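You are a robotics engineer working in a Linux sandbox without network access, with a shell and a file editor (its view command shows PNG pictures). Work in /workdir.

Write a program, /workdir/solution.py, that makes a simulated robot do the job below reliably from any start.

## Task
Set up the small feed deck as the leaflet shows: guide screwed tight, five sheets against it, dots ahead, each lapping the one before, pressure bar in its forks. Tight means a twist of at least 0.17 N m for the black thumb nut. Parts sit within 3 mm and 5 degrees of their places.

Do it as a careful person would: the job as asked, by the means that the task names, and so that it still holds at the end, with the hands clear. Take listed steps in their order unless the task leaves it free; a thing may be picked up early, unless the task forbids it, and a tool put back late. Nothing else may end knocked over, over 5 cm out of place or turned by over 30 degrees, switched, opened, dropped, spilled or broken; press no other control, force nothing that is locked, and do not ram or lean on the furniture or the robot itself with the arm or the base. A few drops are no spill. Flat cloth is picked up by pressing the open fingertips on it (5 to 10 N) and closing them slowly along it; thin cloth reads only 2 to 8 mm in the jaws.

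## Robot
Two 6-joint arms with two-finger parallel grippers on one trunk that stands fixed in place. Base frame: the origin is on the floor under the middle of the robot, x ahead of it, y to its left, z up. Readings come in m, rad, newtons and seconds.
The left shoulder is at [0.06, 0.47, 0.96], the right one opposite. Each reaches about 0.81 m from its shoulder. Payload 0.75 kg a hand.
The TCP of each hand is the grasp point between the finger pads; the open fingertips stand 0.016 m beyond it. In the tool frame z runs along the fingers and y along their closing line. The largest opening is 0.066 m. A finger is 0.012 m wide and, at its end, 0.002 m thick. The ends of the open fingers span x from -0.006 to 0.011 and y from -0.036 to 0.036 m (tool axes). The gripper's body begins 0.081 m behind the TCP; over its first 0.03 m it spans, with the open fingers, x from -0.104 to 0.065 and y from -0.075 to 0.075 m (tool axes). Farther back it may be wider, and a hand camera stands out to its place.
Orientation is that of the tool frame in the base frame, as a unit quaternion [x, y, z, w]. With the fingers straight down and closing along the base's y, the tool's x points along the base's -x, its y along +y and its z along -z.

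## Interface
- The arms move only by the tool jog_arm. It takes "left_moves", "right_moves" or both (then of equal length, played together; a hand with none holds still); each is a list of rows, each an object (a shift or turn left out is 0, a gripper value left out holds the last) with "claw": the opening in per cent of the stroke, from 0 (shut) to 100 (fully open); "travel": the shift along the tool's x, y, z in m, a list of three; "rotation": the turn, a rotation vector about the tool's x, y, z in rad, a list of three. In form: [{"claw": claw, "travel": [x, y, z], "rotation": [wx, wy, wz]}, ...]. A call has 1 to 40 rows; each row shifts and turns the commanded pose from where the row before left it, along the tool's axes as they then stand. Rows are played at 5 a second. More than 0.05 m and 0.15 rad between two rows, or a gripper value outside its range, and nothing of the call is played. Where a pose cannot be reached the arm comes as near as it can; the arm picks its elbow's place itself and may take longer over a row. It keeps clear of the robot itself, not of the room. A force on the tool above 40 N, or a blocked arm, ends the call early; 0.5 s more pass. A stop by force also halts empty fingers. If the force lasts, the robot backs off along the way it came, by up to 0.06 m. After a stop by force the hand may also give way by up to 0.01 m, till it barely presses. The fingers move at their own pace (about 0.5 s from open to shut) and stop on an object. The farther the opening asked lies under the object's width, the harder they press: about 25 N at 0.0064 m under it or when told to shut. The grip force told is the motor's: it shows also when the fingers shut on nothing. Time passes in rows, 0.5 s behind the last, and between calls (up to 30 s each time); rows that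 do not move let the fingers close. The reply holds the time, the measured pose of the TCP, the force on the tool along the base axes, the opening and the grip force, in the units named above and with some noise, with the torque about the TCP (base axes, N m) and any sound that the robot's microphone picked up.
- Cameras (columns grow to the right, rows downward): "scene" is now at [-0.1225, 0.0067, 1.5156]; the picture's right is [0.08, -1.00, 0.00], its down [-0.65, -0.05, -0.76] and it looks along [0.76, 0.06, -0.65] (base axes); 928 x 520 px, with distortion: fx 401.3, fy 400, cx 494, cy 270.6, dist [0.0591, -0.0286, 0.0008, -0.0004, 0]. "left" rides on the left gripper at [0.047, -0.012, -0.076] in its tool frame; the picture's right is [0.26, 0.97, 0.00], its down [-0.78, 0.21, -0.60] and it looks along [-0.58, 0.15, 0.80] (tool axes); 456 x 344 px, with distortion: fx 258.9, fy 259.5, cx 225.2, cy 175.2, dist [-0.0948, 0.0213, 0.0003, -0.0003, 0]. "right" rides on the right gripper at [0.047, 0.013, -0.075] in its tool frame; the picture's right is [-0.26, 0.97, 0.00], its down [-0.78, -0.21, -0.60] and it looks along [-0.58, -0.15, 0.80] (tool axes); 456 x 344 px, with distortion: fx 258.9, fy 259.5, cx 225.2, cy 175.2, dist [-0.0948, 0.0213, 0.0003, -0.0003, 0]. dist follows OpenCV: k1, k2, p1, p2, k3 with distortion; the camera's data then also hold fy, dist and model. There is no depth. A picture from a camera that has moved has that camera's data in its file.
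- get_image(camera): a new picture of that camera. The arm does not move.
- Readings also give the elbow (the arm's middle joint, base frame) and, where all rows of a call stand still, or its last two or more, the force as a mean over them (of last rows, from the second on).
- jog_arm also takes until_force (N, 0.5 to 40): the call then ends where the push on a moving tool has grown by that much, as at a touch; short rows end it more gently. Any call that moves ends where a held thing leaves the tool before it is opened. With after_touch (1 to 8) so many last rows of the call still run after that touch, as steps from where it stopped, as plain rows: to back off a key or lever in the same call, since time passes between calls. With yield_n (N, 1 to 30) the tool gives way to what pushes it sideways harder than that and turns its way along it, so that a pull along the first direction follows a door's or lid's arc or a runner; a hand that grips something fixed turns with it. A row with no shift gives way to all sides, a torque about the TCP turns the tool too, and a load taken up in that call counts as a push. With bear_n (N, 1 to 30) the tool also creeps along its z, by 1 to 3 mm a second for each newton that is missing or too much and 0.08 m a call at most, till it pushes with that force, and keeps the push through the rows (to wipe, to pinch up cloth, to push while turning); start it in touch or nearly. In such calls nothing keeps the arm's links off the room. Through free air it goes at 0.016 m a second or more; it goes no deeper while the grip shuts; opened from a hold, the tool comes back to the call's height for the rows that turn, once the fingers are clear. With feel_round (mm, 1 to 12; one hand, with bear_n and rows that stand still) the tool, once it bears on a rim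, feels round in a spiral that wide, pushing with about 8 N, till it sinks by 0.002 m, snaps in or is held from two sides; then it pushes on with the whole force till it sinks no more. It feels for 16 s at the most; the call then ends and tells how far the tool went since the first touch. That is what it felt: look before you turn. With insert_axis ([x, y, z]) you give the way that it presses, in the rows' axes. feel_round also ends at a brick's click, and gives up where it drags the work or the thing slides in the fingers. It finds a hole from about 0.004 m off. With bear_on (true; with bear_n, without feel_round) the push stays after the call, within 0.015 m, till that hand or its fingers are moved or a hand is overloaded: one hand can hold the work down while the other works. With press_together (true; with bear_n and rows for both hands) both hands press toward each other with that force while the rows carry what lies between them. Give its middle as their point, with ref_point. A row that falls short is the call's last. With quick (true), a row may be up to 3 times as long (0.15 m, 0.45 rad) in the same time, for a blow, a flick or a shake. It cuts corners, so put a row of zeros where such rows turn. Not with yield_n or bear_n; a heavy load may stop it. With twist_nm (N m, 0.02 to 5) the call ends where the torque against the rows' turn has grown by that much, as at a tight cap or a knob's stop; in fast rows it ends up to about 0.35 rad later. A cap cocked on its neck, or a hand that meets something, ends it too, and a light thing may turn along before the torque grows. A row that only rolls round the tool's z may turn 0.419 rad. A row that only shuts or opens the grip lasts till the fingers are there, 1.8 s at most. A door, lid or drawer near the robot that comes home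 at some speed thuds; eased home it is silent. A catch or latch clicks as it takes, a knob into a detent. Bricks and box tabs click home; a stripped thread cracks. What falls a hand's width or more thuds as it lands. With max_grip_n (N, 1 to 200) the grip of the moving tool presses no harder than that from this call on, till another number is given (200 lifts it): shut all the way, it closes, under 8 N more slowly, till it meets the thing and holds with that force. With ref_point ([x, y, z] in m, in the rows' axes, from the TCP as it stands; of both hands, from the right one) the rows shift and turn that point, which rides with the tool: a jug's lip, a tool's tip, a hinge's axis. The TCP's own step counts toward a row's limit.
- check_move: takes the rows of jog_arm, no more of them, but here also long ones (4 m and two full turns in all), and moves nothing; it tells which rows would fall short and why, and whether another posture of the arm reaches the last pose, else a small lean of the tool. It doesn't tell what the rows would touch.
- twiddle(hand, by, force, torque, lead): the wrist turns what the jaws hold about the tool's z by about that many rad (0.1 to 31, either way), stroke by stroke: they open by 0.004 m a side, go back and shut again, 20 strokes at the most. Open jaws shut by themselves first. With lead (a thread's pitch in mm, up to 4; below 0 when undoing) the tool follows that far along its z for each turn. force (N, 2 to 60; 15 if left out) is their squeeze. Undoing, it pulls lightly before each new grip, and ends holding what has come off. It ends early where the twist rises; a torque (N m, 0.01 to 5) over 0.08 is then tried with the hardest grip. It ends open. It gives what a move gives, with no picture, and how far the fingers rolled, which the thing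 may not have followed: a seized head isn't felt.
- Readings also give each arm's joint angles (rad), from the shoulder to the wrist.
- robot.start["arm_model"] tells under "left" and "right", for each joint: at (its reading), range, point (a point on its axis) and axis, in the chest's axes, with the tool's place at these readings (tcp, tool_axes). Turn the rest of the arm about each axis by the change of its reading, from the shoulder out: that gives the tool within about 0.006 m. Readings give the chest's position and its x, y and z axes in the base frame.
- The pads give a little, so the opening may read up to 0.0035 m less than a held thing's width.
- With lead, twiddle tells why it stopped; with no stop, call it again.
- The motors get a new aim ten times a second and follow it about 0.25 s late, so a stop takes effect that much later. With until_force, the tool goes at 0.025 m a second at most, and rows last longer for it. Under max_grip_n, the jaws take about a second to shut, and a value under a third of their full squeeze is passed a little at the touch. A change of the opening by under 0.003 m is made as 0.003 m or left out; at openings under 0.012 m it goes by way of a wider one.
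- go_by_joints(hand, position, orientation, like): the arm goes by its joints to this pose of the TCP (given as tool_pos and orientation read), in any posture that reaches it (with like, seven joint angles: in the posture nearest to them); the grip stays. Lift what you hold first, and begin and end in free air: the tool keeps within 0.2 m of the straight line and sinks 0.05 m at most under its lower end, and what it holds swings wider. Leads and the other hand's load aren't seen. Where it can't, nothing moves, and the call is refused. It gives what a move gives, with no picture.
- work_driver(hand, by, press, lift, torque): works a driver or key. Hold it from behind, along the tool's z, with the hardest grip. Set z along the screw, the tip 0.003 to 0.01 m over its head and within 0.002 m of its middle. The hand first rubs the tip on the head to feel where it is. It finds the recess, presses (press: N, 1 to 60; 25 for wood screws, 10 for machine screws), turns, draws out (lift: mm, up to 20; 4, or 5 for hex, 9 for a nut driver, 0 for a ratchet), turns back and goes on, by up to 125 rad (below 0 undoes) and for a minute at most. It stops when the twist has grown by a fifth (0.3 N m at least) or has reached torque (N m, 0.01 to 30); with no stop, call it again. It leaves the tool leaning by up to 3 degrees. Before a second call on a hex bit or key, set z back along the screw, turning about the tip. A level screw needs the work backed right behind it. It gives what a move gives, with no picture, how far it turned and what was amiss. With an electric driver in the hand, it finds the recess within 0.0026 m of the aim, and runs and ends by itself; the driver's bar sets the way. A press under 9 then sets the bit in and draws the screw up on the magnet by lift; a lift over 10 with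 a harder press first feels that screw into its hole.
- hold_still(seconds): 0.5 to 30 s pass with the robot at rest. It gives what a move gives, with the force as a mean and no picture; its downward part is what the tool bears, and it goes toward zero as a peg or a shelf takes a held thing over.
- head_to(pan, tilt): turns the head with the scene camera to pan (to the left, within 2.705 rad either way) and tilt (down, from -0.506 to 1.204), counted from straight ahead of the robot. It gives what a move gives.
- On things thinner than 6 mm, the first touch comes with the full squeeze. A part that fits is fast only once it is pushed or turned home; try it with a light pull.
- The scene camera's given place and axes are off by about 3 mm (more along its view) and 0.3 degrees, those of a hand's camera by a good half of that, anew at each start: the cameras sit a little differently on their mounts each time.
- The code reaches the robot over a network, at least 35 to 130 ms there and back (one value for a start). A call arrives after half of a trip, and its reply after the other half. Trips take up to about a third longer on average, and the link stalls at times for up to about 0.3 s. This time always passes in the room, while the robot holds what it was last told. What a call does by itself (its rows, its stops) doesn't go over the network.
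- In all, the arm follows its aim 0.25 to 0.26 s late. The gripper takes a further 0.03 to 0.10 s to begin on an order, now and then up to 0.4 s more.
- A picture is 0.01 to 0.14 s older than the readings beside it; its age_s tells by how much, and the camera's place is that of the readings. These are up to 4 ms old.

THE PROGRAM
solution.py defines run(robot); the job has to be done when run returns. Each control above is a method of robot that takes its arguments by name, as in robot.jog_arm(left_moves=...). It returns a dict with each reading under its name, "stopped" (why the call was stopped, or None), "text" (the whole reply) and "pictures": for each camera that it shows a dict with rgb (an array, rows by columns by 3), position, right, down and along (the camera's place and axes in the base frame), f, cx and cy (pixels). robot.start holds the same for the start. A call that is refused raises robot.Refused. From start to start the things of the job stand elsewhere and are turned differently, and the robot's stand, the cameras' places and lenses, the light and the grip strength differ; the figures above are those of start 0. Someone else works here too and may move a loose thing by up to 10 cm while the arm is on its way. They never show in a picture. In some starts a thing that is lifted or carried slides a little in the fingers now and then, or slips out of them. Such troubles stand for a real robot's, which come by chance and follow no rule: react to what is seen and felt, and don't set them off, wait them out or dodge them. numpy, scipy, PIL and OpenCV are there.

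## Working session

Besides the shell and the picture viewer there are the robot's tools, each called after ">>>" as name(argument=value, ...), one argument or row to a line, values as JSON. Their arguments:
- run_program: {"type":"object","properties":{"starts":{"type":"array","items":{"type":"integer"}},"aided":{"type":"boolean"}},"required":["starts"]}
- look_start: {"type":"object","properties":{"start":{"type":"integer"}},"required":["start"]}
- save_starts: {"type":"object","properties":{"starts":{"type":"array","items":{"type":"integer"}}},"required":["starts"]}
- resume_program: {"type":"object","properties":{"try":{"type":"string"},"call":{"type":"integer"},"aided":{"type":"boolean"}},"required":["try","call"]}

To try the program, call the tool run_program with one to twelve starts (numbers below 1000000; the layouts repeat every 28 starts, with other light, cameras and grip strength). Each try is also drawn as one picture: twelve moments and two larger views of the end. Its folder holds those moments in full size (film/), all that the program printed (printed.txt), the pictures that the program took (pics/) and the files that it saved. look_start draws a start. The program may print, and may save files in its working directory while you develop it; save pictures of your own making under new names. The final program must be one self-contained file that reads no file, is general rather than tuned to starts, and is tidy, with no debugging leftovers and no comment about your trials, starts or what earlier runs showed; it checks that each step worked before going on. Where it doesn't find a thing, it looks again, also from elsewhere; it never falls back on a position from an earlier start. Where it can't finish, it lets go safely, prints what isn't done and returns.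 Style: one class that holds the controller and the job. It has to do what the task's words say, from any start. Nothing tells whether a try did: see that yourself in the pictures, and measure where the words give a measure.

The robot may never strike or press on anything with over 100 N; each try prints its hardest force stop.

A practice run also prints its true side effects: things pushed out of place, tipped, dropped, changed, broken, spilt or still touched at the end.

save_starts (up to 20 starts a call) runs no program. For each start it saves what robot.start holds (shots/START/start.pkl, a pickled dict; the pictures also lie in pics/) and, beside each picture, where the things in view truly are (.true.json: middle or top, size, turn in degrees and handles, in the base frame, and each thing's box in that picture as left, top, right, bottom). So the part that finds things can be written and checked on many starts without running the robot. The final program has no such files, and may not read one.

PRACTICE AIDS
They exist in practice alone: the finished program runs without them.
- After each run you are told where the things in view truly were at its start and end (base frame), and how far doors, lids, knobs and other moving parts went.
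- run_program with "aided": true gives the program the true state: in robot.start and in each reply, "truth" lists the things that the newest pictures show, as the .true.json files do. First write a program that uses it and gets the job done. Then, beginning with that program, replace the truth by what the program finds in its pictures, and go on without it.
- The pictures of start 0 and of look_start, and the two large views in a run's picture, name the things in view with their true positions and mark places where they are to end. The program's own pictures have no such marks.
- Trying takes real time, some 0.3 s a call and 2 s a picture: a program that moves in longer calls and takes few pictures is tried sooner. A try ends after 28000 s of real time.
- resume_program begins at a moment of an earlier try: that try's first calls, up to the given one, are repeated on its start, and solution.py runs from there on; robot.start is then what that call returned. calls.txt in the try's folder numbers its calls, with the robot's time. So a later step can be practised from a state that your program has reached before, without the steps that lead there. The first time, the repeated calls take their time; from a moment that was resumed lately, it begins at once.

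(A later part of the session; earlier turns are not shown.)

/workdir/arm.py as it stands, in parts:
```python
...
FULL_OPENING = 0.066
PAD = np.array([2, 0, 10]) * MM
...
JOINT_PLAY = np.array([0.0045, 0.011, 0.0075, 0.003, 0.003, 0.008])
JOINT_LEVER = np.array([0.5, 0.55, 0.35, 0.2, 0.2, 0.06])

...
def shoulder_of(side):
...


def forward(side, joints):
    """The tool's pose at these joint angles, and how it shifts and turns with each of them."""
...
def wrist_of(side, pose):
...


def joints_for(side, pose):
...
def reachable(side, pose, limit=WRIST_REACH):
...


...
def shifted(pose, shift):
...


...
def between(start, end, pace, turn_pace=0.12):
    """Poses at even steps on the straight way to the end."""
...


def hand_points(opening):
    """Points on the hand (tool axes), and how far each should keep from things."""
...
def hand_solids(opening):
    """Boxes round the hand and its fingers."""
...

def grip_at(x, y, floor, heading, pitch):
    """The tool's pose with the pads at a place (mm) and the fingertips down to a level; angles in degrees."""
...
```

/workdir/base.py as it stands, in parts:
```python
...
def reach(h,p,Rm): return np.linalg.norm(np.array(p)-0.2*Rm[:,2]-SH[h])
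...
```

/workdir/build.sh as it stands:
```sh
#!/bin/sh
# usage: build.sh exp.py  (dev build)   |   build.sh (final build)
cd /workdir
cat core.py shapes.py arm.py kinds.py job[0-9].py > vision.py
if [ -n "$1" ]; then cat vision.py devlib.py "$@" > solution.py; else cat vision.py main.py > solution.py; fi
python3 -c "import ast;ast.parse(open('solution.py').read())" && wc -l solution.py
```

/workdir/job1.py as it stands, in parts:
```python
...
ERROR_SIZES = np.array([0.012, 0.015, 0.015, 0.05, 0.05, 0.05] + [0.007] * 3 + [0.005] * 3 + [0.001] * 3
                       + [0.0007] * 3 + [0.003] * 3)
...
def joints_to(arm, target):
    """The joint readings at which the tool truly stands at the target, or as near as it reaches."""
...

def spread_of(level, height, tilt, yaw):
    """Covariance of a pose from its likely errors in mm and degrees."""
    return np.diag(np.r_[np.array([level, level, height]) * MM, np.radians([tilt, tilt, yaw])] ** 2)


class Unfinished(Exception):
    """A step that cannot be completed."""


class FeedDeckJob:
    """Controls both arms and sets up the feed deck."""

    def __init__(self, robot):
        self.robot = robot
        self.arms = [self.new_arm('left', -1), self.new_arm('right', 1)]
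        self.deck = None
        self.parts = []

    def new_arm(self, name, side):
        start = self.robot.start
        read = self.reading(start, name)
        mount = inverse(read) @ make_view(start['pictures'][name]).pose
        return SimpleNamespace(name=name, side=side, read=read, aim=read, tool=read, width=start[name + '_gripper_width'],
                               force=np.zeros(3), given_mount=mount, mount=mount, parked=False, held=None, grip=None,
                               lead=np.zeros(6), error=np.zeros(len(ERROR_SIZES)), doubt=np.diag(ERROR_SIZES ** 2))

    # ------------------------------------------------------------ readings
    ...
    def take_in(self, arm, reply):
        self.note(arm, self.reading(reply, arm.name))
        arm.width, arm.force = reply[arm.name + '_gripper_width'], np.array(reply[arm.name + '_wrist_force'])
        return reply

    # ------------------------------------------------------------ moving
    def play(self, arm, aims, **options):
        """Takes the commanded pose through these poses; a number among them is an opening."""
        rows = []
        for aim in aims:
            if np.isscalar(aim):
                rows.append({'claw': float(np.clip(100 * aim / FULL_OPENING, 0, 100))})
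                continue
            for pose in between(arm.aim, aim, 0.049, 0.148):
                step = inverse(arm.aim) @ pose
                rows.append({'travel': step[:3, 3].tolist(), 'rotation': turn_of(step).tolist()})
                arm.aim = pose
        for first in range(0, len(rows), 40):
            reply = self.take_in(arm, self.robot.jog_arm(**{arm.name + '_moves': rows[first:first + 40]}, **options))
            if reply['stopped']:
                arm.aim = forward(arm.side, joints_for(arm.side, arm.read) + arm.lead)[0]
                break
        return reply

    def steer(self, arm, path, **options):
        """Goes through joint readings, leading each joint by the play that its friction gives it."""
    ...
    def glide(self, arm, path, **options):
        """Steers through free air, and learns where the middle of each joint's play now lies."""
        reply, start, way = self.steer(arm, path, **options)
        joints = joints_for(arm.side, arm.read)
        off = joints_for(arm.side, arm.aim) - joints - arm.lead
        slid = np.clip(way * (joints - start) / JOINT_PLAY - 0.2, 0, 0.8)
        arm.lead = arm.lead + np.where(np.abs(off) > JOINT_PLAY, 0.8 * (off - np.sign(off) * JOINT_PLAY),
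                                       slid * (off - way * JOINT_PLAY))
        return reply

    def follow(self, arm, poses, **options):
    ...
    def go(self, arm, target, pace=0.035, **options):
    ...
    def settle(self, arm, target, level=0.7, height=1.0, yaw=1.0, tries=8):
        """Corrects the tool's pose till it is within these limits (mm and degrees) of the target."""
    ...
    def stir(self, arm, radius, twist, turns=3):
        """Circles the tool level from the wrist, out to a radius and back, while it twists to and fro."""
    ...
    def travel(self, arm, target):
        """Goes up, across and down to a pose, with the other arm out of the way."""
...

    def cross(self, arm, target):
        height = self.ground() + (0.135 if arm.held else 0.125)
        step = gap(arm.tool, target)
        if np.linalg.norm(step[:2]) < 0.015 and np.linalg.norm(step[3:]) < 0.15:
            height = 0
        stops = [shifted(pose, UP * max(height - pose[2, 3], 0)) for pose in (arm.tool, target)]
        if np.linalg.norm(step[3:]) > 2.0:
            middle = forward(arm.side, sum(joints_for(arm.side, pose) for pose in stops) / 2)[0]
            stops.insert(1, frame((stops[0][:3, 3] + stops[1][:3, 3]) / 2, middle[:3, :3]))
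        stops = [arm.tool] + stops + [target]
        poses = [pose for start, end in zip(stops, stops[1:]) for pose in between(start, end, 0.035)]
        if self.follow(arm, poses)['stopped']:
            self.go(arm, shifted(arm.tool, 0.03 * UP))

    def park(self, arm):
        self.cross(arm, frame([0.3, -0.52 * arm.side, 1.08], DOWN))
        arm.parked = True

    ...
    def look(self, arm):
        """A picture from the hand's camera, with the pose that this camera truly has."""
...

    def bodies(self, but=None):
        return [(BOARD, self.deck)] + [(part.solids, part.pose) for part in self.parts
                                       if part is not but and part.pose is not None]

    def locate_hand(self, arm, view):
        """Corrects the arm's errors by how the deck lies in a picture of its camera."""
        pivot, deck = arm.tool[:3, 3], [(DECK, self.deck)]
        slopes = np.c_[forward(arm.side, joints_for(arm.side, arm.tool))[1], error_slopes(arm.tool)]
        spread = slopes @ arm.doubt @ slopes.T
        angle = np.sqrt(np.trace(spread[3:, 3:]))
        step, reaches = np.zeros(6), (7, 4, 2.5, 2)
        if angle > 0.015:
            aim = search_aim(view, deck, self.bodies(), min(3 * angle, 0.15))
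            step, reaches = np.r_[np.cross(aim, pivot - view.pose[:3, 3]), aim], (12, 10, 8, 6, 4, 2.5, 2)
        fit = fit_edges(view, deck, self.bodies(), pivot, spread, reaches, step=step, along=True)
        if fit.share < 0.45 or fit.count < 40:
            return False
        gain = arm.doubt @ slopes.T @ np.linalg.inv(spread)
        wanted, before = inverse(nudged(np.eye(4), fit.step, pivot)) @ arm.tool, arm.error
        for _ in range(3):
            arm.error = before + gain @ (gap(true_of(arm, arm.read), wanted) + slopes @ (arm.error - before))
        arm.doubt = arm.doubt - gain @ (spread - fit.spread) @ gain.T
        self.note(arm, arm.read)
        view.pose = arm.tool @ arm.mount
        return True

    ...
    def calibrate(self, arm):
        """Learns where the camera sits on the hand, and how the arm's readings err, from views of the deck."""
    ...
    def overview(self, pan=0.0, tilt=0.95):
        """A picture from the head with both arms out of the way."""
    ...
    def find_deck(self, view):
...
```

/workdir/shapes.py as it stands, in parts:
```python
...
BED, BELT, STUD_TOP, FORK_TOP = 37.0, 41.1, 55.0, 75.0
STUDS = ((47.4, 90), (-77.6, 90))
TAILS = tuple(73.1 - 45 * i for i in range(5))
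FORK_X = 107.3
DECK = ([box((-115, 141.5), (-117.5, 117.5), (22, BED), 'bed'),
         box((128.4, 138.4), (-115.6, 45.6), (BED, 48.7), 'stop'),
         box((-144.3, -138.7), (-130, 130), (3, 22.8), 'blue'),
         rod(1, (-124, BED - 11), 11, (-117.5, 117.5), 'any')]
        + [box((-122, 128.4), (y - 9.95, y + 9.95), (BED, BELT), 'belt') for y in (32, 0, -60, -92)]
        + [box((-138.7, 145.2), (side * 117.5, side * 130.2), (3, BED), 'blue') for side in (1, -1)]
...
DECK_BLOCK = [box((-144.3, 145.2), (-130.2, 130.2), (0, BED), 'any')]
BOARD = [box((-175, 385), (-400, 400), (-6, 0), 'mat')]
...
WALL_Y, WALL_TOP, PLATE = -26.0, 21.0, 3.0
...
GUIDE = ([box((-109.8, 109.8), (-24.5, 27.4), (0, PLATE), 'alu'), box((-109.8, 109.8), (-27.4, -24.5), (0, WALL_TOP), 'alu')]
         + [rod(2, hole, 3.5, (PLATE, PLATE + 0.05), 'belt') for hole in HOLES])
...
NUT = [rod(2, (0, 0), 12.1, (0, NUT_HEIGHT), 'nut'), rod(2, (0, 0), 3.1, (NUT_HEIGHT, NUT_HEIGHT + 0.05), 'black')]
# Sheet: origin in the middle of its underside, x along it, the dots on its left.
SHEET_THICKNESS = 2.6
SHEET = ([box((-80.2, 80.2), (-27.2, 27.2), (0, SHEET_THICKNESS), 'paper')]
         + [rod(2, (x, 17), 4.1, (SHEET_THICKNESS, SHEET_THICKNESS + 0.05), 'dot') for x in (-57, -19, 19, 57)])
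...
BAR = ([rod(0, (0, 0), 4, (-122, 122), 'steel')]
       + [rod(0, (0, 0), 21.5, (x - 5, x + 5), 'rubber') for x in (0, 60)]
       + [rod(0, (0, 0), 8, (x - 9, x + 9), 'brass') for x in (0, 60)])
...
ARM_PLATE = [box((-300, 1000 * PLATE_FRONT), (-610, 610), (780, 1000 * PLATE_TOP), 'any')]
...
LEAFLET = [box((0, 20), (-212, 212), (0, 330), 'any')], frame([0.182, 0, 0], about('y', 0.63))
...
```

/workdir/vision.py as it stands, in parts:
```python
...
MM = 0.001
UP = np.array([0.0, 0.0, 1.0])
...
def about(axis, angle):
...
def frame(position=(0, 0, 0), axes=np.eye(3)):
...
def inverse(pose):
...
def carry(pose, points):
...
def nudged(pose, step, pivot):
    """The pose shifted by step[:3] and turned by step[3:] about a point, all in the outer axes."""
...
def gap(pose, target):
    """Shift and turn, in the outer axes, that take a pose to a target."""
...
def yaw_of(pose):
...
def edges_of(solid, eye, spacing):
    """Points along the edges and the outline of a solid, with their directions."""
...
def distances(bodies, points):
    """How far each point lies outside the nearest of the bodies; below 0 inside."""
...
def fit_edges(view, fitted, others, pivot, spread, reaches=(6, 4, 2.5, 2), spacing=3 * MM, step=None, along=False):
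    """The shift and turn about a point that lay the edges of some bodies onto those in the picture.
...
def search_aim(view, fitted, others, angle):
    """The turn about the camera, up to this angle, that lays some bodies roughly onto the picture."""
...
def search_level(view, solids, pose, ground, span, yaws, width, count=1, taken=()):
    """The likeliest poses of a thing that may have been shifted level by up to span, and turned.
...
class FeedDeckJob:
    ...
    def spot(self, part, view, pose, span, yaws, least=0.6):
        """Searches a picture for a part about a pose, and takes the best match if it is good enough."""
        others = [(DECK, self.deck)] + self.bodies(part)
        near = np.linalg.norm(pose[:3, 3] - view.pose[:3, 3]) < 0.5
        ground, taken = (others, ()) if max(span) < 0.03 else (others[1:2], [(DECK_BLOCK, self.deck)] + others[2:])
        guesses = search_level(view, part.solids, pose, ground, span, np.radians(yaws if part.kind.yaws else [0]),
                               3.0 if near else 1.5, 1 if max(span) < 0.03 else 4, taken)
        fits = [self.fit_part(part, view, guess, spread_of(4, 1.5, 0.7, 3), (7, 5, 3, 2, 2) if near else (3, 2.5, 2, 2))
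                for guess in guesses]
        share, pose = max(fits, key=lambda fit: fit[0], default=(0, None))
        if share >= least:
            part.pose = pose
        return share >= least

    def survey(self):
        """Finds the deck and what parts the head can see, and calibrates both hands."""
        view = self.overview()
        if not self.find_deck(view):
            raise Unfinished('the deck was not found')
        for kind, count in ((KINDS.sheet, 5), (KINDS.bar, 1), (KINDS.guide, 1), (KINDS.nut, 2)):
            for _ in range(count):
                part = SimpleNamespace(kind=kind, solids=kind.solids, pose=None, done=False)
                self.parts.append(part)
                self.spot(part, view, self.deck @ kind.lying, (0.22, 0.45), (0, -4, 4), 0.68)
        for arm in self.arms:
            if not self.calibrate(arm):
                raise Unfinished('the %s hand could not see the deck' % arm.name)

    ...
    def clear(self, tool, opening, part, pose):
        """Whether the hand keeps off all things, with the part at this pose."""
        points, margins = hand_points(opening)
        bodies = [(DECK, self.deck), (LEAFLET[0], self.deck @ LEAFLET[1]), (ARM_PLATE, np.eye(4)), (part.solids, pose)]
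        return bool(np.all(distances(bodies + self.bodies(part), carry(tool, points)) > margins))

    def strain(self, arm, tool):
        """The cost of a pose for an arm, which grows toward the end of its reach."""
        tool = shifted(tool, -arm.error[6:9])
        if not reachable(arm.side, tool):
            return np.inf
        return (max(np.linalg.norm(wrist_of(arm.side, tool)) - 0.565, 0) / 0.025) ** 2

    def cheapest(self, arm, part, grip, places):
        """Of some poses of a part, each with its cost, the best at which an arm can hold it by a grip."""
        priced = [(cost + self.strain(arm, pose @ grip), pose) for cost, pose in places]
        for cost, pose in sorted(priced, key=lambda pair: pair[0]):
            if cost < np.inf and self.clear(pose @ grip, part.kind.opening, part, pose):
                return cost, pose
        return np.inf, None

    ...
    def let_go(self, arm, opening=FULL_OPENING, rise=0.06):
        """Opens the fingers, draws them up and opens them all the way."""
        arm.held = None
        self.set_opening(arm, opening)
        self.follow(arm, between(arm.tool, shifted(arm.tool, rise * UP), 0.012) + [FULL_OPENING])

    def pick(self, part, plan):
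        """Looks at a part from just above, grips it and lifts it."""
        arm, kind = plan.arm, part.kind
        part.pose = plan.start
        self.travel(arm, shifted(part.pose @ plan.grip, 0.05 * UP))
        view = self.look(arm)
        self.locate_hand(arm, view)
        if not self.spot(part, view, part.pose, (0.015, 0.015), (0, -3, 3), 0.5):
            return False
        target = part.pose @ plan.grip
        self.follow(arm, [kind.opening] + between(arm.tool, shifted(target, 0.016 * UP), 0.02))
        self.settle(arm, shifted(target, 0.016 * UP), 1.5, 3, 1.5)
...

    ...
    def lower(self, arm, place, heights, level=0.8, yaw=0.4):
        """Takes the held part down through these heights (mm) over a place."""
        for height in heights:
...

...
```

```bash
cd /workdir
python3 - <<'EOF'
s=open('job1.py').read()
s=s.replace('''class Unfinished(Exception):
    """A step that cannot be completed."""


''','')
s=s.replace('''        return SimpleNamespace(name=name, side=side, read=read, aim=read, tool=read, width=start[name + '_gripper_width'],
                               force=np.zeros(3), given_mount=mount, mount=mount, parked=False, held=None, grip=None,
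                               lead=np.zeros(6), error=np.zeros(len(ERROR_SIZES)), doubt=np.diag(ERROR_SIZES ** 2))
''','''        return SimpleNamespace(name=name, side=side, read=read, aim=read, tool=read, given_mount=mount, mount=mount,
                               width=start[name + '_gripper_width'], angles=start[name + '_joint angles'],
                               parked=False, aim_known=False, held=None, grip=None, origin=None, lead=np.zeros(6),
                               error=np.zeros(len(ERROR_SIZES)), doubt=np.diag(ERROR_SIZES ** 2))
''')
s=s.replace('''        arm.width, arm.force = reply[arm.name + '_gripper_width'], np.array(reply[arm.name + '_wrist_force'])
        return reply
''','''        arm.width, arm.angles = reply[arm.name + '_gripper_width'], reply[arm.name + '_joint angles']
        return reply

    @staticmethod
    def holds(arm, kind):
        return max(kind.width - 0.0045, 0.0008) < arm.width < kind.width + 0.004
''')
s=s.replace('''                arm.aim = forward(arm.side, joints_for(arm.side, arm.read) + arm.lead)[0]
                break
        return reply
''','''                arm.aim, arm.aim_known = arm.read, False
                break
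        if arm.held and not self.holds(arm, arm.held.kind):
            part, arm.held = arm.held, None
            part.lost = True
            raise RuntimeError('the %s slipped out of the fingers' % part.kind.name)
        return reply

    def renew_aim(self, arm):
        """Sets the commanded pose anew, since a stop leaves it known only roughly. Needs free air."""
        aim = forward(arm.side, joints_for(arm.side, arm.read) + SAG)[0]
        try:
            self.take_in(arm, self.robot.go_by_joints(
                hand=arm.name, position=aim[:3, 3].tolist(), like=list(arm.angles),
                orientation=Rotation.from_matrix(aim[:3, :3]).as_quat().tolist()))
        except self.robot.Refused:
            return
        arm.aim, arm.lead, arm.aim_known = aim, SAG, True
''')
s=s.replace('''        reply, start, way = self.steer(arm, path, **options)
        joints = joints_for(arm.side, arm.read)
''','''        reply, start, way = self.steer(arm, path, **options)
        if reply['stopped']:
            raise RuntimeError('the %s arm was stopped: %s' % (arm.name, reply['stopped']))
        joints = joints_for(arm.side, arm.read)
''')
i=s.index("    def cross(self, arm, target):"); j=s.index("    def park(self, arm):")
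s=s[:i]+'''    def route(self, arm, target, height):
        """The poses of a way up, across at this height or above, and down."""
        stops = [shifted(pose, UP * max(self.ground() + height - pose[2, 3], 0)) for pose in (arm.tool, target)]
        if np.linalg.norm(gap(*stops)[3:]) > 2.0:
            middle = forward(arm.side, sum(joints_for(arm.side, pose) for pose in stops) / 2)[0]
            stops.insert(1, frame((stops[0][:3, 3] + stops[1][:3, 3]) / 2, middle[:3, :3]))
        across = [pose for start, end in zip(stops, stops[1:]) for pose in between(start, end, 0.03)]
        return between(arm.tool, stops[0], 0.025), [stops[0]] + across, between(stops[-1], target, 0.025)

    def cross(self, arm, target):
        """Goes up, across and down to a pose; what the hand holds is carried no higher than it must be."""
        step, heights, points = gap(arm.tool, target), [0.125], hand_points(arm.width)[0]
        if np.linalg.norm(step[:2]) < 0.015 and np.linalg.norm(step[3:]) < 0.15:
            heights = [0.0]
        elif arm.held:
            outline = np.vstack([edges_of(solid, UP, 15 * MM)[0] for solid in arm.held.solids])
            heights, points = np.arange(0.06, 0.16, 0.012), np.vstack([points, carry(inverse(arm.grip), outline)])
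        for height in heights:
            up, across, down = self.route(arm, target, height)
            if all(distances(self.obstacles(arm.held), carry(pose, points)).min() > 0.016 for pose in across):
                break
        if not arm.aim_known:
            self.follow(arm, up)
            self.renew_aim(arm)
            up = []
        self.follow(arm, up + across + down)

'''+s[j:]
s=s.replace('''    def bodies(self, but=None):
        return [(BOARD, self.deck)] + [(part.solids, part.pose) for part in self.parts
                                       if part is not but and part.pose is not None]
''','''    def bodies(self, but=None):
        """The board and the parts whose places are known."""
        return [(BOARD, self.deck)] + [(part.solids, part.pose) for part in self.parts if part is not but and not part.lost]

    def obstacles(self, but=None):
        if self.deck is None:
            return []
        return [(DECK, self.deck), (LEAFLET[0], self.deck @ LEAFLET[1]), (ARM_PLATE, np.eye(4))] + self.bodies(but)
''')
s=s.replace('''    def locate_hand(self, arm, view):
        """Corrects the arm's errors by how the deck lies in a picture of its camera."""
        pivot, deck = arm.tool[:3, 3], [(DECK, self.deck)]''','''    def locate_hand(self, arm, view):
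        """Corrects the arm's errors by how the deck lies in a picture of its camera."""
        pivot, deck, others = arm.tool[:3, 3], [(DECK, self.deck)], self.bodies() + self.other_hand(arm)''')
s=s.replace("search_aim(view, deck, self.bodies(), min","search_aim(view, deck, others, min").replace("fit_edges(view, deck, self.bodies(), pivot, spread, reaches, step=step, along=True)","fit_edges(view, deck, others, pivot, spread, reaches, step=step, along=True)")
s=s.replace('''    def locate_hand(self''','''    def other_hand(self, arm):
        return [(hand_solids(other.width), other.tool) for other in self.arms if other is not arm and not other.parked]

    def locate_hand(self''')
open('job1.py','w').write(s)

s=open('arm.py').read()
s=s.replace("JOINT_LEVER =","SAG = np.array([0, -0.02, -0.006, 0, 0, 0])\nJOINT_LEVER =")
open('arm.py','w').write(s)
EOF
cat > kinds.py <<'EOF'


# ---------------------------------------------------------------- how each kind of part is held and put down

def spread_of(level, height, tilt, yaw):
    """Covariance of a pose from its likely errors in mm and degrees."""
    return np.diag(np.r_[np.array([level, level, height]) * MM, np.radians([tilt, tilt, yaw])] ** 2)


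def pose_at(x, y, z, yaw=0.0):
    """A level pose from mm and degrees."""
    return frame(np.array([x, y, z]) * MM, about('z', np.radians(yaw)))


def turned_ways(axis, degrees, price):
    """Turns of a part about one of its own axes, each with its cost."""
    return [(price * (angle / 45) ** 2, frame(axes=about(axis, np.radians(angle)))) for angle in degrees]


def raised_ways(lifts, rolls):
    """Poses from which a sheet may be let go: lifted a little, and with its front edge tipped up."""
    rear = np.array([0, -SHEET_HALF_WIDTH * MM, 0])
    return [(lift / 8 + (roll / 13) ** 2, nudged(np.eye(4), np.r_[0, 0, lift * MM, np.radians(roll), 0, 0], rear))
            for lift in lifts for roll in rolls]


# grips: where the tool may hold the part; ways and releases: how else the part may be posed at its pick and its
# place; stages: where on the deck it may be put down between two grips; play: how it may sit in the fingers.
AS_IT_IS = turned_ways('z', [0], 0)
ANY_HEADING = turned_ways('z', range(-135, 136, 15), 0.02)
KINDS = SimpleNamespace(
    guide=SimpleNamespace(
        name='guide', solids=GUIDE, lying=pose_at(0, 0, 0.5), round=False,
        width=3 * MM, opening=26 * MM, release=20 * MM, force=200, play=(1, 0.5, 0.6, 3, 1, 0.7),
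        grips=[((pitch / 35) ** 2 + (x / 25) ** 2, grip_at(x, WALL_Y, PLATE + 3, 0, pitch))
               for x in (0, -15, -30) for pitch in (0, 10, 20, 30, 38, 45, -12, -25)],
        ways=AS_IT_IS, releases=AS_IT_IS, stages=[pose_at(-5, y, BELT) for y in (-30, 16, -76)]),
    nut=SimpleNamespace(
        name='nut', solids=NUT, lying=pose_at(0, 0, 0.5), round=True,
        width=24.2 * MM, opening=40 * MM, release=36 * MM, force=200, play=(1.5, 0.5, 0.4, 0.3, 0.5, 0.3),
        grips=[((pitch / 22) ** 2, grip_at(1, 0, 2.5, 0, pitch)) for pitch in (0, 10, 20, 28, 35, 42, 48, -15, -30)],
        ways=ANY_HEADING, releases=ANY_HEADING, stages=[pose_at(-90, y, BELT) for y in (32, 0, -60, -92)]),
    sheet=SimpleNamespace(
        name='sheet', solids=SHEET, lying=pose_at(0, 0, 9.4), round=False,
        width=54.4 * MM, opening=FULL_OPENING, release=60 * MM, force=8, play=(2, 1, 1.5, 1, 2, 1),
        grips=[((pitch / 40) ** 2 + (x / 35) ** 2, grip_at(x * way, 0, -2.5, 90 - 90 * way, pitch))
               for way in (1, -1) for x in (0, -10, -28, -45, 10, 28) for pitch in (0, 12, 22, 32, 40, -15)],
        ways=AS_IT_IS, releases=raised_ways((2, 4.5, 7, 10), (0, 5, 10, 15, 20)),
        stages=[pose_at(x, -30, BELT, -90) for x in (-100, -55, -10)]),
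    bar=SimpleNamespace(
        name='bar', solids=BAR, lying=frame([0, 0, 22 * MM], about('y', -0.044)), round=False,
        width=8 * MM, opening=24 * MM, release=20 * MM, force=200, play=(2, 0.5, 1.5, 0.3, 3, 0.7),
        grips=[((pitch / 30) ** 2 + abs(x - 30) / 100, grip_at(x + 0.25 * pitch, 0, -9, 0, pitch))
               for x in (30, -28) for pitch in (0, 10, 20, -10, -20, -28)],
        ways=turned_ways('x', (0, 15, -15, 30, -30), 2), releases=turned_ways('x', range(-48, 49, 8), 1.5), stages=[]))
EOF
python3 - <<'EOF'
s=open('/workdir/job1.py').read()
i=s.index("def spread_of("); j=s.index("class FeedDeckJob")
s=s[:i]+s[j:]
open('/workdir/job1.py','w').write(s)
s=open('/workdir/shapes.py').read()
s=s.replace("SHEET_THICKNESS = 2.6\n","SHEET_THICKNESS, SHEET_HALF_WIDTH = 2.6, 27.2\n").replace("(-27.2, 27.2), (0, SHEET_T","(-SHEET_HALF_WIDTH, SHEET_HALF_WIDTH), (0, SHEET_T")
open('/workdir/shapes.py','w').write(s)
EOF
cat > job2.py <<'EOF'

    # ------------------------------------------------------------ finding the parts

    def fit_part(self, part, view, pose, spread, reaches, hidden_by=()):
        """How well a part fits a picture near a pose, and the pose that fits best."""
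        others = [(DECK, self.deck)] + self.bodies(part) + list(hidden_by)
        fit = fit_edges(view, [(part.solids, pose)], others, pose[:3, 3], spread, reaches, 2 * MM)
        return (fit.share if fit.count >= 20 else 0.0), nudged(pose, fit.step, pose[:3, 3])

    def spot(self, part, view, pose, span, yaws, least=0.6):
        """Searches a picture for a part about a pose, and takes the best match if it is good enough."""
        others = [(DECK, self.deck)] + self.bodies(part)
        near = np.linalg.norm(pose[:3, 3] - view.pose[:3, 3]) < 0.5
        ground, taken = (others, ()) if max(span) < 0.03 else (others[1:2], [(DECK_BLOCK, self.deck)] + others[2:])
        guesses = search_level(view, part.solids, pose, ground, span, np.radians([0] if part.kind.round else yaws),
                               3.0 if near else 1.5, 1 if max(span) < 0.03 else 4, taken)
        spread = spread_of(4, 0.3, 0.2, 1) if part.kind.round else spread_of(4, 1.5, 0.7, 3)
        fits = [self.fit_part(part, view, guess, spread, (7, 5, 3, 2, 2) if near else (3, 2.5, 2, 2)) for guess in guesses]
        share, pose = max(fits, key=lambda fit: fit[0], default=(0, None))
        if share >= least:
            part.pose, part.lost = pose, False
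        return share >= least

    def search(self, part):
        """Looks for a part all over the board."""
        view = self.overview()
        if not self.spot(part, view, self.deck @ part.kind.lying, (0.22, 0.45), (0, -4, 4), 0.68):
            raise RuntimeError('the %s was not found' % part.kind.name)

    def survey(self):
        """Finds the deck and what parts the head can see, and calibrates both hands."""
        view, self.parts = self.overview(), []
        if not self.find_deck(view):
            raise RuntimeError('the deck was not found')
        for kind, count in ((KINDS.sheet, 5), (KINDS.bar, 1), (KINDS.guide, 1), (KINDS.nut, 2)):
            for _ in range(count):
                part = SimpleNamespace(kind=kind, solids=kind.solids, pose=None, lost=True, task=None)
                self.parts.append(part)
                self.spot(part, view, self.deck @ kind.lying, (0.22, 0.45), (0, -4, 4), 0.68)
        for arm in self.arms:
            if not self.calibrate(arm):
                raise RuntimeError('the %s hand could not see the deck' % arm.name)

    # ------------------------------------------------------------ planning

    def clear(self, tool, opening, part, pose):
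        """Whether the hand keeps off all things, with the part at this pose."""
        points, margins = hand_points(opening)
        return bool(np.all(distances(self.obstacles(part) + [(part.solids, pose)], carry(tool, points)) > margins))

    def strain(self, arm, tool):
        """The cost of a pose for an arm, which grows toward the end of its reach."""
        tool = shifted(tool, -arm.error[6:9])
        if not reachable(arm.side, tool):
            return np.inf
        return (max(np.linalg.norm(wrist_of(arm.side, tool)) - 0.565, 0) / 0.025) ** 2

    def cheapest(self, arm, part, grip, poses, opening):
        """Of some poses of a part, each with its cost, the best at which an arm can hold it by a grip."""
        priced = [(cost + self.strain(arm, pose @ grip), pose) for cost, pose in poses]
        for cost, pose in sorted(priced, key=lambda pair: pair[0]):
            if cost < np.inf and self.clear(pose @ grip, opening, part, pose):
                return cost, pose
        return np.inf, None

    def plan_move(self, part, pose, place):
        """The best arm and grip that take a part from a pose to a place."""
        kind, best = part.kind, SimpleNamespace(cost=np.inf)
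        starts, ends = [(cost, pose @ way) for cost, way in kind.ways], [(cost, place @ way) for cost, way in kind.releases]
        for cost, grip in sorted(kind.grips, key=lambda pair: pair[0]):
            for arm in self.arms:
                first, start = self.cheapest(arm, part, grip, starts, kind.opening) if cost < best.cost else (np.inf, None)
                if cost + first < best.cost:
                    second, end = self.cheapest(arm, part, grip, ends, kind.release)
                    if cost + first + second < best.cost:
                        best = SimpleNamespace(cost=cost + first + second, arm=arm, grip=grip, start=start, end=end,
                                               place=place, staged=False)
        return best

    def plan(self, part, place):
        """The first move on a part's way to its place: straight there, or to a stage where it is gripped anew."""
        best = self.plan_move(part, part.pose, place)
        for stage in [self.deck @ stage for stage in part.kind.stages]:
            outline = carry(stage, np.vstack([edges_of(solid, UP, 10 * MM)[0] for solid in part.solids]))
            if best.cost > STAGING_COST and distances(self.bodies(part), outline).min() > 6 * MM:
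                first = self.plan_move(part, part.pose, stage)
                first.cost += STAGING_COST
                first.cost += self.plan_move(part, stage, place).cost if first.cost < best.cost else 0
                if first.cost < best.cost:
                    best, first.staged = first, True
        return best

    # ------------------------------------------------------------ picking up and putting down

    def set_opening(self, arm, opening, **options):
        return self.play(arm, [opening], **options)

    def vantage(self, tool, part):
        """A pose above a grip from which the hand's camera sees what it grips."""
        pose = shifted(tool, 0.05 * (UP - 0.8 * tool[:3, 2] * [1, 1, 0]))
        return pose if self.clear(shifted(pose, -0.01 * UP), FULL_OPENING, part, part.pose) else shifted(tool, 0.05 * UP)

    def inspect(self, arm, part):
        """Looks whether a part lies about where it is thought to, and where exactly."""
        view = self.look(arm)
        self.locate_hand(arm, view)
        part.lost = not self.spot(part, view, part.pose, (0.015, 0.015), (0, -3, 3), 0.45)
        if part.lost:
            raise RuntimeError('the %s is not where it should be' % part.kind.name)

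    def let_go(self, arm, opening):
        """Opens the fingers, draws them up and opens them all the way."""
        arm.held = None
        self.set_opening(arm, opening)
        self.follow(arm, between(arm.tool, shifted(arm.tool, 0.05 * UP), 0.012) + [FULL_OPENING])

    def pick(self, part, plan):
        """Looks at a part from just above, grips it and lifts it."""
        arm, kind = plan.arm, part.kind
        part.pose = plan.start
        self.travel(arm, self.vantage(part.pose @ plan.grip, part))
        self.inspect(arm, part)
        target = part.pose @ plan.grip
        self.follow(arm, [kind.opening] + between(arm.tool, shifted(target, 0.02 * UP), 0.02))
        self.settle(arm, shifted(target, 0.018 * UP), 1.5, 3, 1.5)
        self.go(arm, shifted(target, 0.003 * UP), 0.007)
        self.settle(arm, target, 1.0, 0.8, 1.0)
        spread = spread_of(1.5, 0.3 if kind.round else 1.5, 0.3, 0.7)
        share, pose = self.fit_part(part, self.look(arm), part.pose, spread, (5, 3, 2, 2))
        if share > 0.35:
            part.pose = pose
            self.settle(arm, part.pose @ plan.grip, 1.0, 0.8, 1.0)
        self.set_opening(arm, 0.0, max_grip_n=kind.force) if share > 0.35 or kind.round else None
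        if not self.holds(arm, kind):
            part.lost = True
            raise RuntimeError('the %s was not between the fingers' % kind.name)
        arm.held, arm.grip, arm.origin = part, inverse(part.pose) @ arm.tool, part.pose
        self.go(arm, shifted(arm.tool, 0.025 * UP), 0.008)

    def check_hold(self, arm):
        """Finds where the held part now sits in the fingers, and where the hand truly is."""
        part, view = arm.held, self.look(arm)
        self.locate_hand(arm, view)
        axes, pivot = np.kron(np.eye(2), part.pose[:3, :3]), carry(arm.tool, PAD)
        play, slide = (axes @ np.diag((np.array(sizes) * np.repeat([MM, np.pi / 180], 3)) ** 2) @ axes.T
                       for sizes in (part.kind.play, np.maximum(part.kind.play, (5, 0, 5, 0, 8, 0))))
        usual, slid = (fit_edges(view, [(part.solids, part.pose)], [(DECK, self.deck)] + self.bodies(part), pivot, spread,
                                 reaches, 2 * MM)
                       for spread, reaches in ((play, (6, 4, 3, 2, 2)), (slide, (22, 16, 12, 8, 5, 3, 2, 2))))
        fit = slid if slid.share > usual.share + 0.15 and slid.count > usual.count else usual
        if fit.count >= 15:
            part.pose = nudged(part.pose, fit.step, pivot)
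            arm.grip = inverse(part.pose) @ arm.tool

    def lower(self, arm, place, heights, level=0.8, yaw=0.5):
        """Takes the held part down through these heights (mm) over a place."""
        for height in heights:
            self.settle(arm, shifted(place @ arm.grip, height * MM * UP), level, 1.0, yaw, tries=2)

    def put_down(self, arm, pose):
        self.lower(arm, pose, (18, 10, 4, 0.5), 1.2, 1.0)
        self.let_go(arm, arm.held.kind.release)

    def fetch(self, part, place):
        """Gets a part into the hand that can fit it, and holds it over its place."""
        for _ in range(3):
            if part.lost:
                self.search(part)
            plan = self.plan(part, place)
            if plan.cost == np.inf:
                part.lost = True
                raise RuntimeError('no hand can take the %s to its place' % part.kind.name)
            self.pick(part, plan)
            self.travel(plan.arm, shifted(plan.end @ plan.arm.grip, 0.032 * UP))
            self.check_hold(plan.arm)
            if not plan.staged:
                return plan
            self.put_down(plan.arm, plan.end)
            part.pose = plan.place
        raise RuntimeError('the %s could not be passed on' % part.kind.name)

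    def part_for(self, task, kind, place):
        """The part that was chosen for a task; at first, the spare one that is easiest to bring there."""
        if not any(part.task == task for part in self.parts):
            spare = [part for part in self.parts if part.kind is kind and part.task is None]
            min(spare, key=lambda part: np.inf if part.lost else min(self.plan_move(part, part.pose, place).cost, 99)).task = task
        return next(part for part in self.parts if part.task == task)

    def confirm(self, arm, part, place, level, height, degrees):
        """Looks whether a part that was let go lies within these limits (mm, degrees) of its place."""
        tool, part.pose = shifted(arm.tool, -0.05 * UP), place
        self.go(arm, self.vantage(tool, part))
        self.inspect(arm, part)
        miss = gap(place, part.pose)
        turned = 0 if part.kind.round else np.arccos(min(place[:3, 0] @ part.pose[:3, 0], 1))
        if np.hypot(*miss[:2]) > level * MM or abs(miss[2]) > height * MM or turned > np.radians(degrees):
            raise RuntimeError('the %s lies %.1f mm off its place' % (part.kind.name, np.linalg.norm(miss[:3]) / MM))
EOF
cat > job3.py <<'EOF'

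    # ------------------------------------------------------------ the guide

    def droop(self, arm):
        """How far, in degrees, the held guide is rolled in the fingers."""
        part, axes = arm.held, np.kron(np.eye(2), arm.held.pose[:3, :3])
        spread = axes @ np.diag(np.r_[np.full(3, 0.2 * MM), np.radians([5, 0.5, 0.3])] ** 2) @ axes.T
        fit = fit_edges(self.look(arm), [(part.solids, part.pose)], [(DECK, self.deck)], carry(arm.tool, PAD), spread,
                        (14, 10, 7, 5, 3, 2, 2), 2 * MM)
        return np.degrees(fit.step[3:] @ part.pose[:3, 0]) if fit.share > 0.35 else np.nan

    def fit_guide(self):
        """Stirs the guide on the tops of the studs till both holes take them, and lowers it onto the bed."""
        place = self.deck @ GUIDE_PLACE
        guide = self.part_for('guide', KINDS.guide, place)
        arm = self.fetch(guide, place).arm
        for shift in ((0, 0), (3, 0), (-3, 0), (0, 2), (0, -2)):
            aim = place @ pose_at(*shift, 0)
            self.go(arm, shifted(aim @ arm.grip, 0.029 * UP), 0.01)
            free = self.droop(arm)
            self.lower(arm, aim, (25, 22, 19, 16.5), yaw=0.4)
            for height in (15, 14, 12):
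                self.stir(arm, 2.5 * MM, 0.012)
                self.lower(arm, aim, [height], 1.5, 0.8)
            if self.droop(arm) - free < 3:
                break
        else:
            raise RuntimeError('the holes of the guide did not find the studs')
        self.lower(arm, place, (9, 6, 3, 0.5), 2.0, 1.0)
        self.let_go(arm, guide.kind.release)
        self.confirm(arm, guide, place, 2.5, 3, 1.5)
        guide.pose = place @ pose_at(0, gap(place, guide.pose)[:3] @ place[:3, 1] / MM, 0)

    # ------------------------------------------------------------ the nuts

    def set_nut(self, stud):
        """Puts a nut on the tip of a stud, where it drops onto the start of the thread."""
        top = self.deck @ pose_at(*stud, STUD_TOP)
        nut = self.part_for(stud, KINDS.nut, top)
        plan = self.fetch(nut, top)
        arm = plan.arm

        def sunk():
            return (top[2, 3] - nut.pose[2, 3]) / MM

        for _ in range(4):
            self.go(arm, shifted(plan.end @ arm.grip, 0.012 * UP), 0.01)
            self.check_hold(arm)
            self.lower(arm, plan.end, (9, 6, 3), 0.6, 3)
            self.steer(arm, [joints_to(arm, shifted(arm.tool, -depth * MM * UP)) for depth in (3, 6, 9)])
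            if sunk() < 4:
                down = (-UP @ arm.tool[:3, :3]).tolist()
                self.play(arm, [arm.aim] * 5, bear_n=5, feel_round=4, insert_axis=down)
                arm.aim, arm.aim_known = arm.read, False
            if sunk() >= 4:
                break
        else:
            raise RuntimeError('the nut did not find its stud')
        self.let_go(arm, nut.kind.release)
        self.confirm(arm, nut, self.deck @ pose_at(*stud, BED + PLATE + THREAD), 3, 3, 0)

    def plan_strokes(self, nut):
        """The arm and the grip that turn a nut farthest at a stroke, and the headings between which they do."""
        best, headings = SimpleNamespace(cost=np.inf), np.radians(np.arange(-220, 221, 5))
        for arm in self.arms:
            outward = nut.pose[:3, 3] - shoulder_of(arm.side)
            middle = np.argmin(np.abs(headings - np.arctan2(outward[1], outward[0]) + yaw_of(nut.pose)))
            for pitch in (0, 10, 18, 25, 31, 37, 43, 48):
                grip, ends = grip_at(-2 if pitch == 0 else 0, 0, 3, 0, pitch), []
                for way in (1, -1):
                    count = 0
                    for heading in headings[middle::way][:26 if pitch == 0 else 14]:
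                        tool = nut.pose @ frame(axes=about('z', heading)) @ grip
                        if self.strain(arm, tool) == np.inf or not self.clear(tool, nut.kind.opening, nut, nut.pose):
                            break
                        count += 1
                    ends.append(headings[middle] + way * np.radians(5) * (count - 1))
                cost = 230 / (ends[0] - ends[1]) + 2 * pitch if ends[0] > ends[1] + 0.4 else np.inf
                if cost < best.cost:
                    best = SimpleNamespace(cost=cost, arm=arm, grip=grip, first=ends[0], last=ends[1])
        return best

    def swing(self, nut, plan, heading):
        """The tool's poses on its way round a nut to a heading."""
        now = self.heading_on(nut, plan)
        return [nut.pose @ frame(axes=about('z', angle)) @ plan.grip
                for angle in np.linspace(now, heading, int(abs(heading - now) / 0.13) + 2)[1:]]

    @staticmethod
    def heading_on(nut, plan):
        middle = (plan.first + plan.last) / 2
        return middle + yaw_of(frame(axes=about('z', -middle)) @ inverse(nut.pose) @ plan.arm.tool @ inverse(plan.grip))

    def stroke(self, nut, plan, angle, twist):
        """Grips a nut anew and turns it clockwise, by an angle or till the twist has grown by this much.

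        Gives how far it went, and whether the twist was reached.
        """
        arm = plan.arm
        poses = self.swing(nut, plan, plan.first)
        self.follow(arm, [nut.kind.opening] + poses)
        self.settle(arm, poses[-1], 1.2, 1.3, 4, tries=4)
        self.set_opening(arm, 0.0, max_grip_n=nut.kind.force)
        if not self.holds(arm, nut.kind):
            raise RuntimeError('the nut was not between the fingers')
        poses = self.swing(nut, plan, max(plan.first - angle, plan.last))
        stop = self.steer(arm, [joints_to(arm, pose) for pose in poses], twist_nm=twist)[0]['stopped']
        if stop and 'torque' not in stop:
            raise RuntimeError('the turning of the nut was stopped: ' + stop)
        reached = self.heading_on(nut, plan)
        if stop:
            self.steer(arm, [joints_to(arm, pose) for pose in self.swing(nut, plan, max(reached - 0.3, plan.last))])
        return plan.first - reached, bool(stop)

    def screw_nut(self, stud):
        """Runs a nut down stroke by stroke, and tightens it."""
        seat = self.deck @ pose_at(*stud, BED + PLATE)
        nut = self.part_for(stud, KINDS.nut, seat)
        nut.pose, nut.lost = seat, False
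        plan = self.plan_strokes(nut)
        if plan.cost == np.inf:
            raise RuntimeError('no hand can turn the nut')
        arm, turned, firm = plan.arm, 0.0, 0
        nut.pose = shifted(seat, THREAD * MM * UP)
        start = nut.pose @ frame(axes=about('z', plan.first)) @ plan.grip
        self.travel(arm, self.vantage(start, nut))
        self.locate_hand(arm, self.look(arm))
        self.follow(arm, [nut.kind.opening] + between(arm.tool, shifted(start, 0.02 * UP), 0.02))
        self.settle(arm, shifted(start, 0.02 * UP), 1.5, 3, 4)
        self.go(arm, start, 0.007)
        while firm < 3:
            if turned > 2 * np.pi * (THREAD + 3):
                raise RuntimeError('the nut does not come tight')
            nut.pose = shifted(seat, max(THREAD - turned / (2 * np.pi), 1.5) * MM * UP)
            angle, stiff = self.stroke(nut, plan, 0.8 if firm else 2 * np.pi, TIGHT if firm else SNUG)
            turned, firm = turned + angle, firm + 1 if stiff else 0
        self.let_go(arm, nut.kind.opening)
        self.confirm(arm, nut, seat, 3, 2, 0)

    # ------------------------------------------------------------ the sheets and the bar

    def lay_sheet(self, number):
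        """Lays a sheet against the guide with its tail at a red mark, lapping the one before."""
        lap = np.arcsin(SHEET_THICKNESS / SHEET_STEP) if number else 0.0
        place = self.deck @ pose_at(TAILS[number] + SHEET_HALF_WIDTH, SHEET_Y, BELT, -90)
        place = place @ raised_ways([0], [np.degrees(lap)])[0][1]
        sheet = self.part_for(number, KINDS.sheet, place)
        plan = self.fetch(sheet, place)
        arm, aside = plan.arm, shifted(plan.end, -3 * MM * self.deck[:3, 1])
        self.lower(arm, aside, (20, 12, 6), 1.2, 0.8)
        self.check_hold(arm)
        self.lower(arm, aside, [1.5], 1.0, 0.6)
        self.settle(arm, plan.end @ arm.grip, 0.6, 1.0, 0.5)
        self.let_go(arm, sheet.kind.release)
        self.confirm(arm, sheet, place, 2.7, 2.5, 2.5)

    def fit_bar(self):
        """Lowers the pressure bar into both forks."""
        place = self.deck @ BAR_PLACE
        bar = self.part_for('bar', KINDS.bar, place)
        plan = self.fetch(bar, place)
        self.lower(plan.arm, plan.end, (26, 20), 0.8, 0.3)
        self.check_hold(plan.arm)
        self.lower(plan.arm, plan.end, (17, 14), 0.7, 0.3)
        self.lower(plan.arm, plan.end, (10, 6, 3, 1), 1.2, 0.5)
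        self.let_go(plan.arm, bar.kind.release)
        self.confirm(plan.arm, bar, place, 3, 3, 1.5)

    # ------------------------------------------------------------ the whole job

    def recover(self):
        """Puts back what a hand still holds, and frees the hands."""
        for arm in self.arms:
            if arm.held:
                self.go(arm, shifted(arm.tool, 0.03 * UP), 0.01)
                self.travel(arm, shifted(arm.origin @ arm.grip, 0.03 * UP))
                self.put_down(arm, arm.origin)
            elif not arm.parked:
                self.let_go(arm, min(arm.width + 0.016, FULL_OPENING))

    def attempt(self, step, *arguments):
        """Tries a step till it works, five times at the most."""
        for number in range(5):
            try:
                if number:
                    self.recover()
                step(*arguments)
                return True
            except (RuntimeError, self.robot.Refused) as setback:
                print('Setback: %s.' % setback)
        return False

    def steps(self):
        steps = [('finding the deck and the parts', self.survey), ('the guide on its studs', self.fit_guide)]
        for name, stud in zip(('far', 'near'), STUDS):
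            steps += [('the %s nut on its stud' % name, self.set_nut, stud), ('the %s nut tight' % name, self.screw_nut, stud)]
        steps += [('sheet %d' % (number + 1), self.lay_sheet, number) for number in range(len(TAILS))]
        return steps + [('the pressure bar in its forks', self.fit_bar)]

    def withdraw(self):
        self.recover()
        for arm in self.arms:
            if not arm.parked:
                self.park(arm)

    def run(self):
        steps = self.steps()
        while steps and self.attempt(*steps[0][1:]):
            steps.pop(0)
        self.attempt(self.withdraw)
        print('Not done: %s.' % ', '.join(step[0] for step in steps) if steps else 'The feed deck is set up.')
EOF
cat >> shapes.py <<'EOF'

# Where the parts belong on the deck (mm), how much thread a nut runs down, and twists for it (N m).
SHEET_Y, SHEET_STEP = -29.8, 45.0
THREAD, SNUG, TIGHT = 6.3, 0.13, 0.19
STAGING_COST = 4.0
EOF
cat >> kinds.py <<'EOF'
GUIDE_PLACE, BAR_PLACE = pose_at(2.4, 78.5, BED), pose_at(FORK_X, 0, 66, -90)
EOF
cat > main.py <<'EOF'


def run(robot):
    FeedDeckJob(robot).run()
EOF
./build.sh; cat truth.py; python3 truth.py | head -5
```

```text
1368 solution.py
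import json,numpy as np
def things(i):
    seen={};
    for c in ['scene','left','right']:
        for t in json.load(open(f'shots/{i}/pics/000_{c}.true.json'))['things']:
            seen[(t['name'],tuple(t['centre']))]=t
    return list(seen.values())
if __name__=='__main__':
  for i in range(28):
    T=things(i); d=[t for t in T if t['name']=='small feed deck'][0]
    a=np.radians(d['yaw']+90); Rm=np.array([[np.cos(a),np.sin(a)],[-np.sin(a),np.cos(a)]])
    f=lambda n:[np.round(Rm@(np.array(t['centre'][:2])-d['centre'][:2])*1000).astype(int).tolist() for t in T if t['name']==n]
    st=np.array(d['centre'][:2])+Rm.T@[0.04,0.095]
    print(i,d['centre'],d['yaw'],'g',f('aluminium guide'),'b',f('pressure bar'),'n',f('black thumb nut'),'s',f('small tag sheet')[:1],len(f('small tag sheet')),'reach L %.3f R %.3f'%(np.hypot(*(st-[0.06,0.47])),np.hypot(*(st-[0.06,-0.47]))), set(t['name'] for t in T)-{'small feed deck','aluminium guide','pressure bar','black thumb nut','small tag sheet','feed deck board','feed deck leaflet','folded red t-shirt'} or '')
0 [0.544, -0.093, 0.774] -88.0 g [[-7, -195]] b [[22, -349]] n [[-46, -261], [47, -286]] s [[-63, 190]] 5 reach L 0.699 R 0.704 
1 [0.491, 0.003, 0.774] -89.0 g [[-3, -195]] b [[28, -349]] n [[69, -292], [139, -190]] s [[-66, 189]] 5 reach L 0.598 R 0.737 
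2 [0.434, -0.05, 0.774] -90.0 g [[-5, -195]] b [[26, -349]] n [[-15, -291], [154, -225]] s [[-66, 190]] 5 reach L 0.593 R 0.661 
3 [0.527, -0.15, 0.774] -90.0 g [[-5, -195]] b [[25, -349]] n [[77, -260], [118, -270]] s [[-65, 190]] 5 reach L 0.730 R 0.655 
4 [0.451, -0.153, 0.774] -90.0 g [[-5, -195]] b [[25, -348]] n [[-159, -159], [-134, -309]] s [[-65, 190]] 5 reach L 0.682 R 0.596 
```

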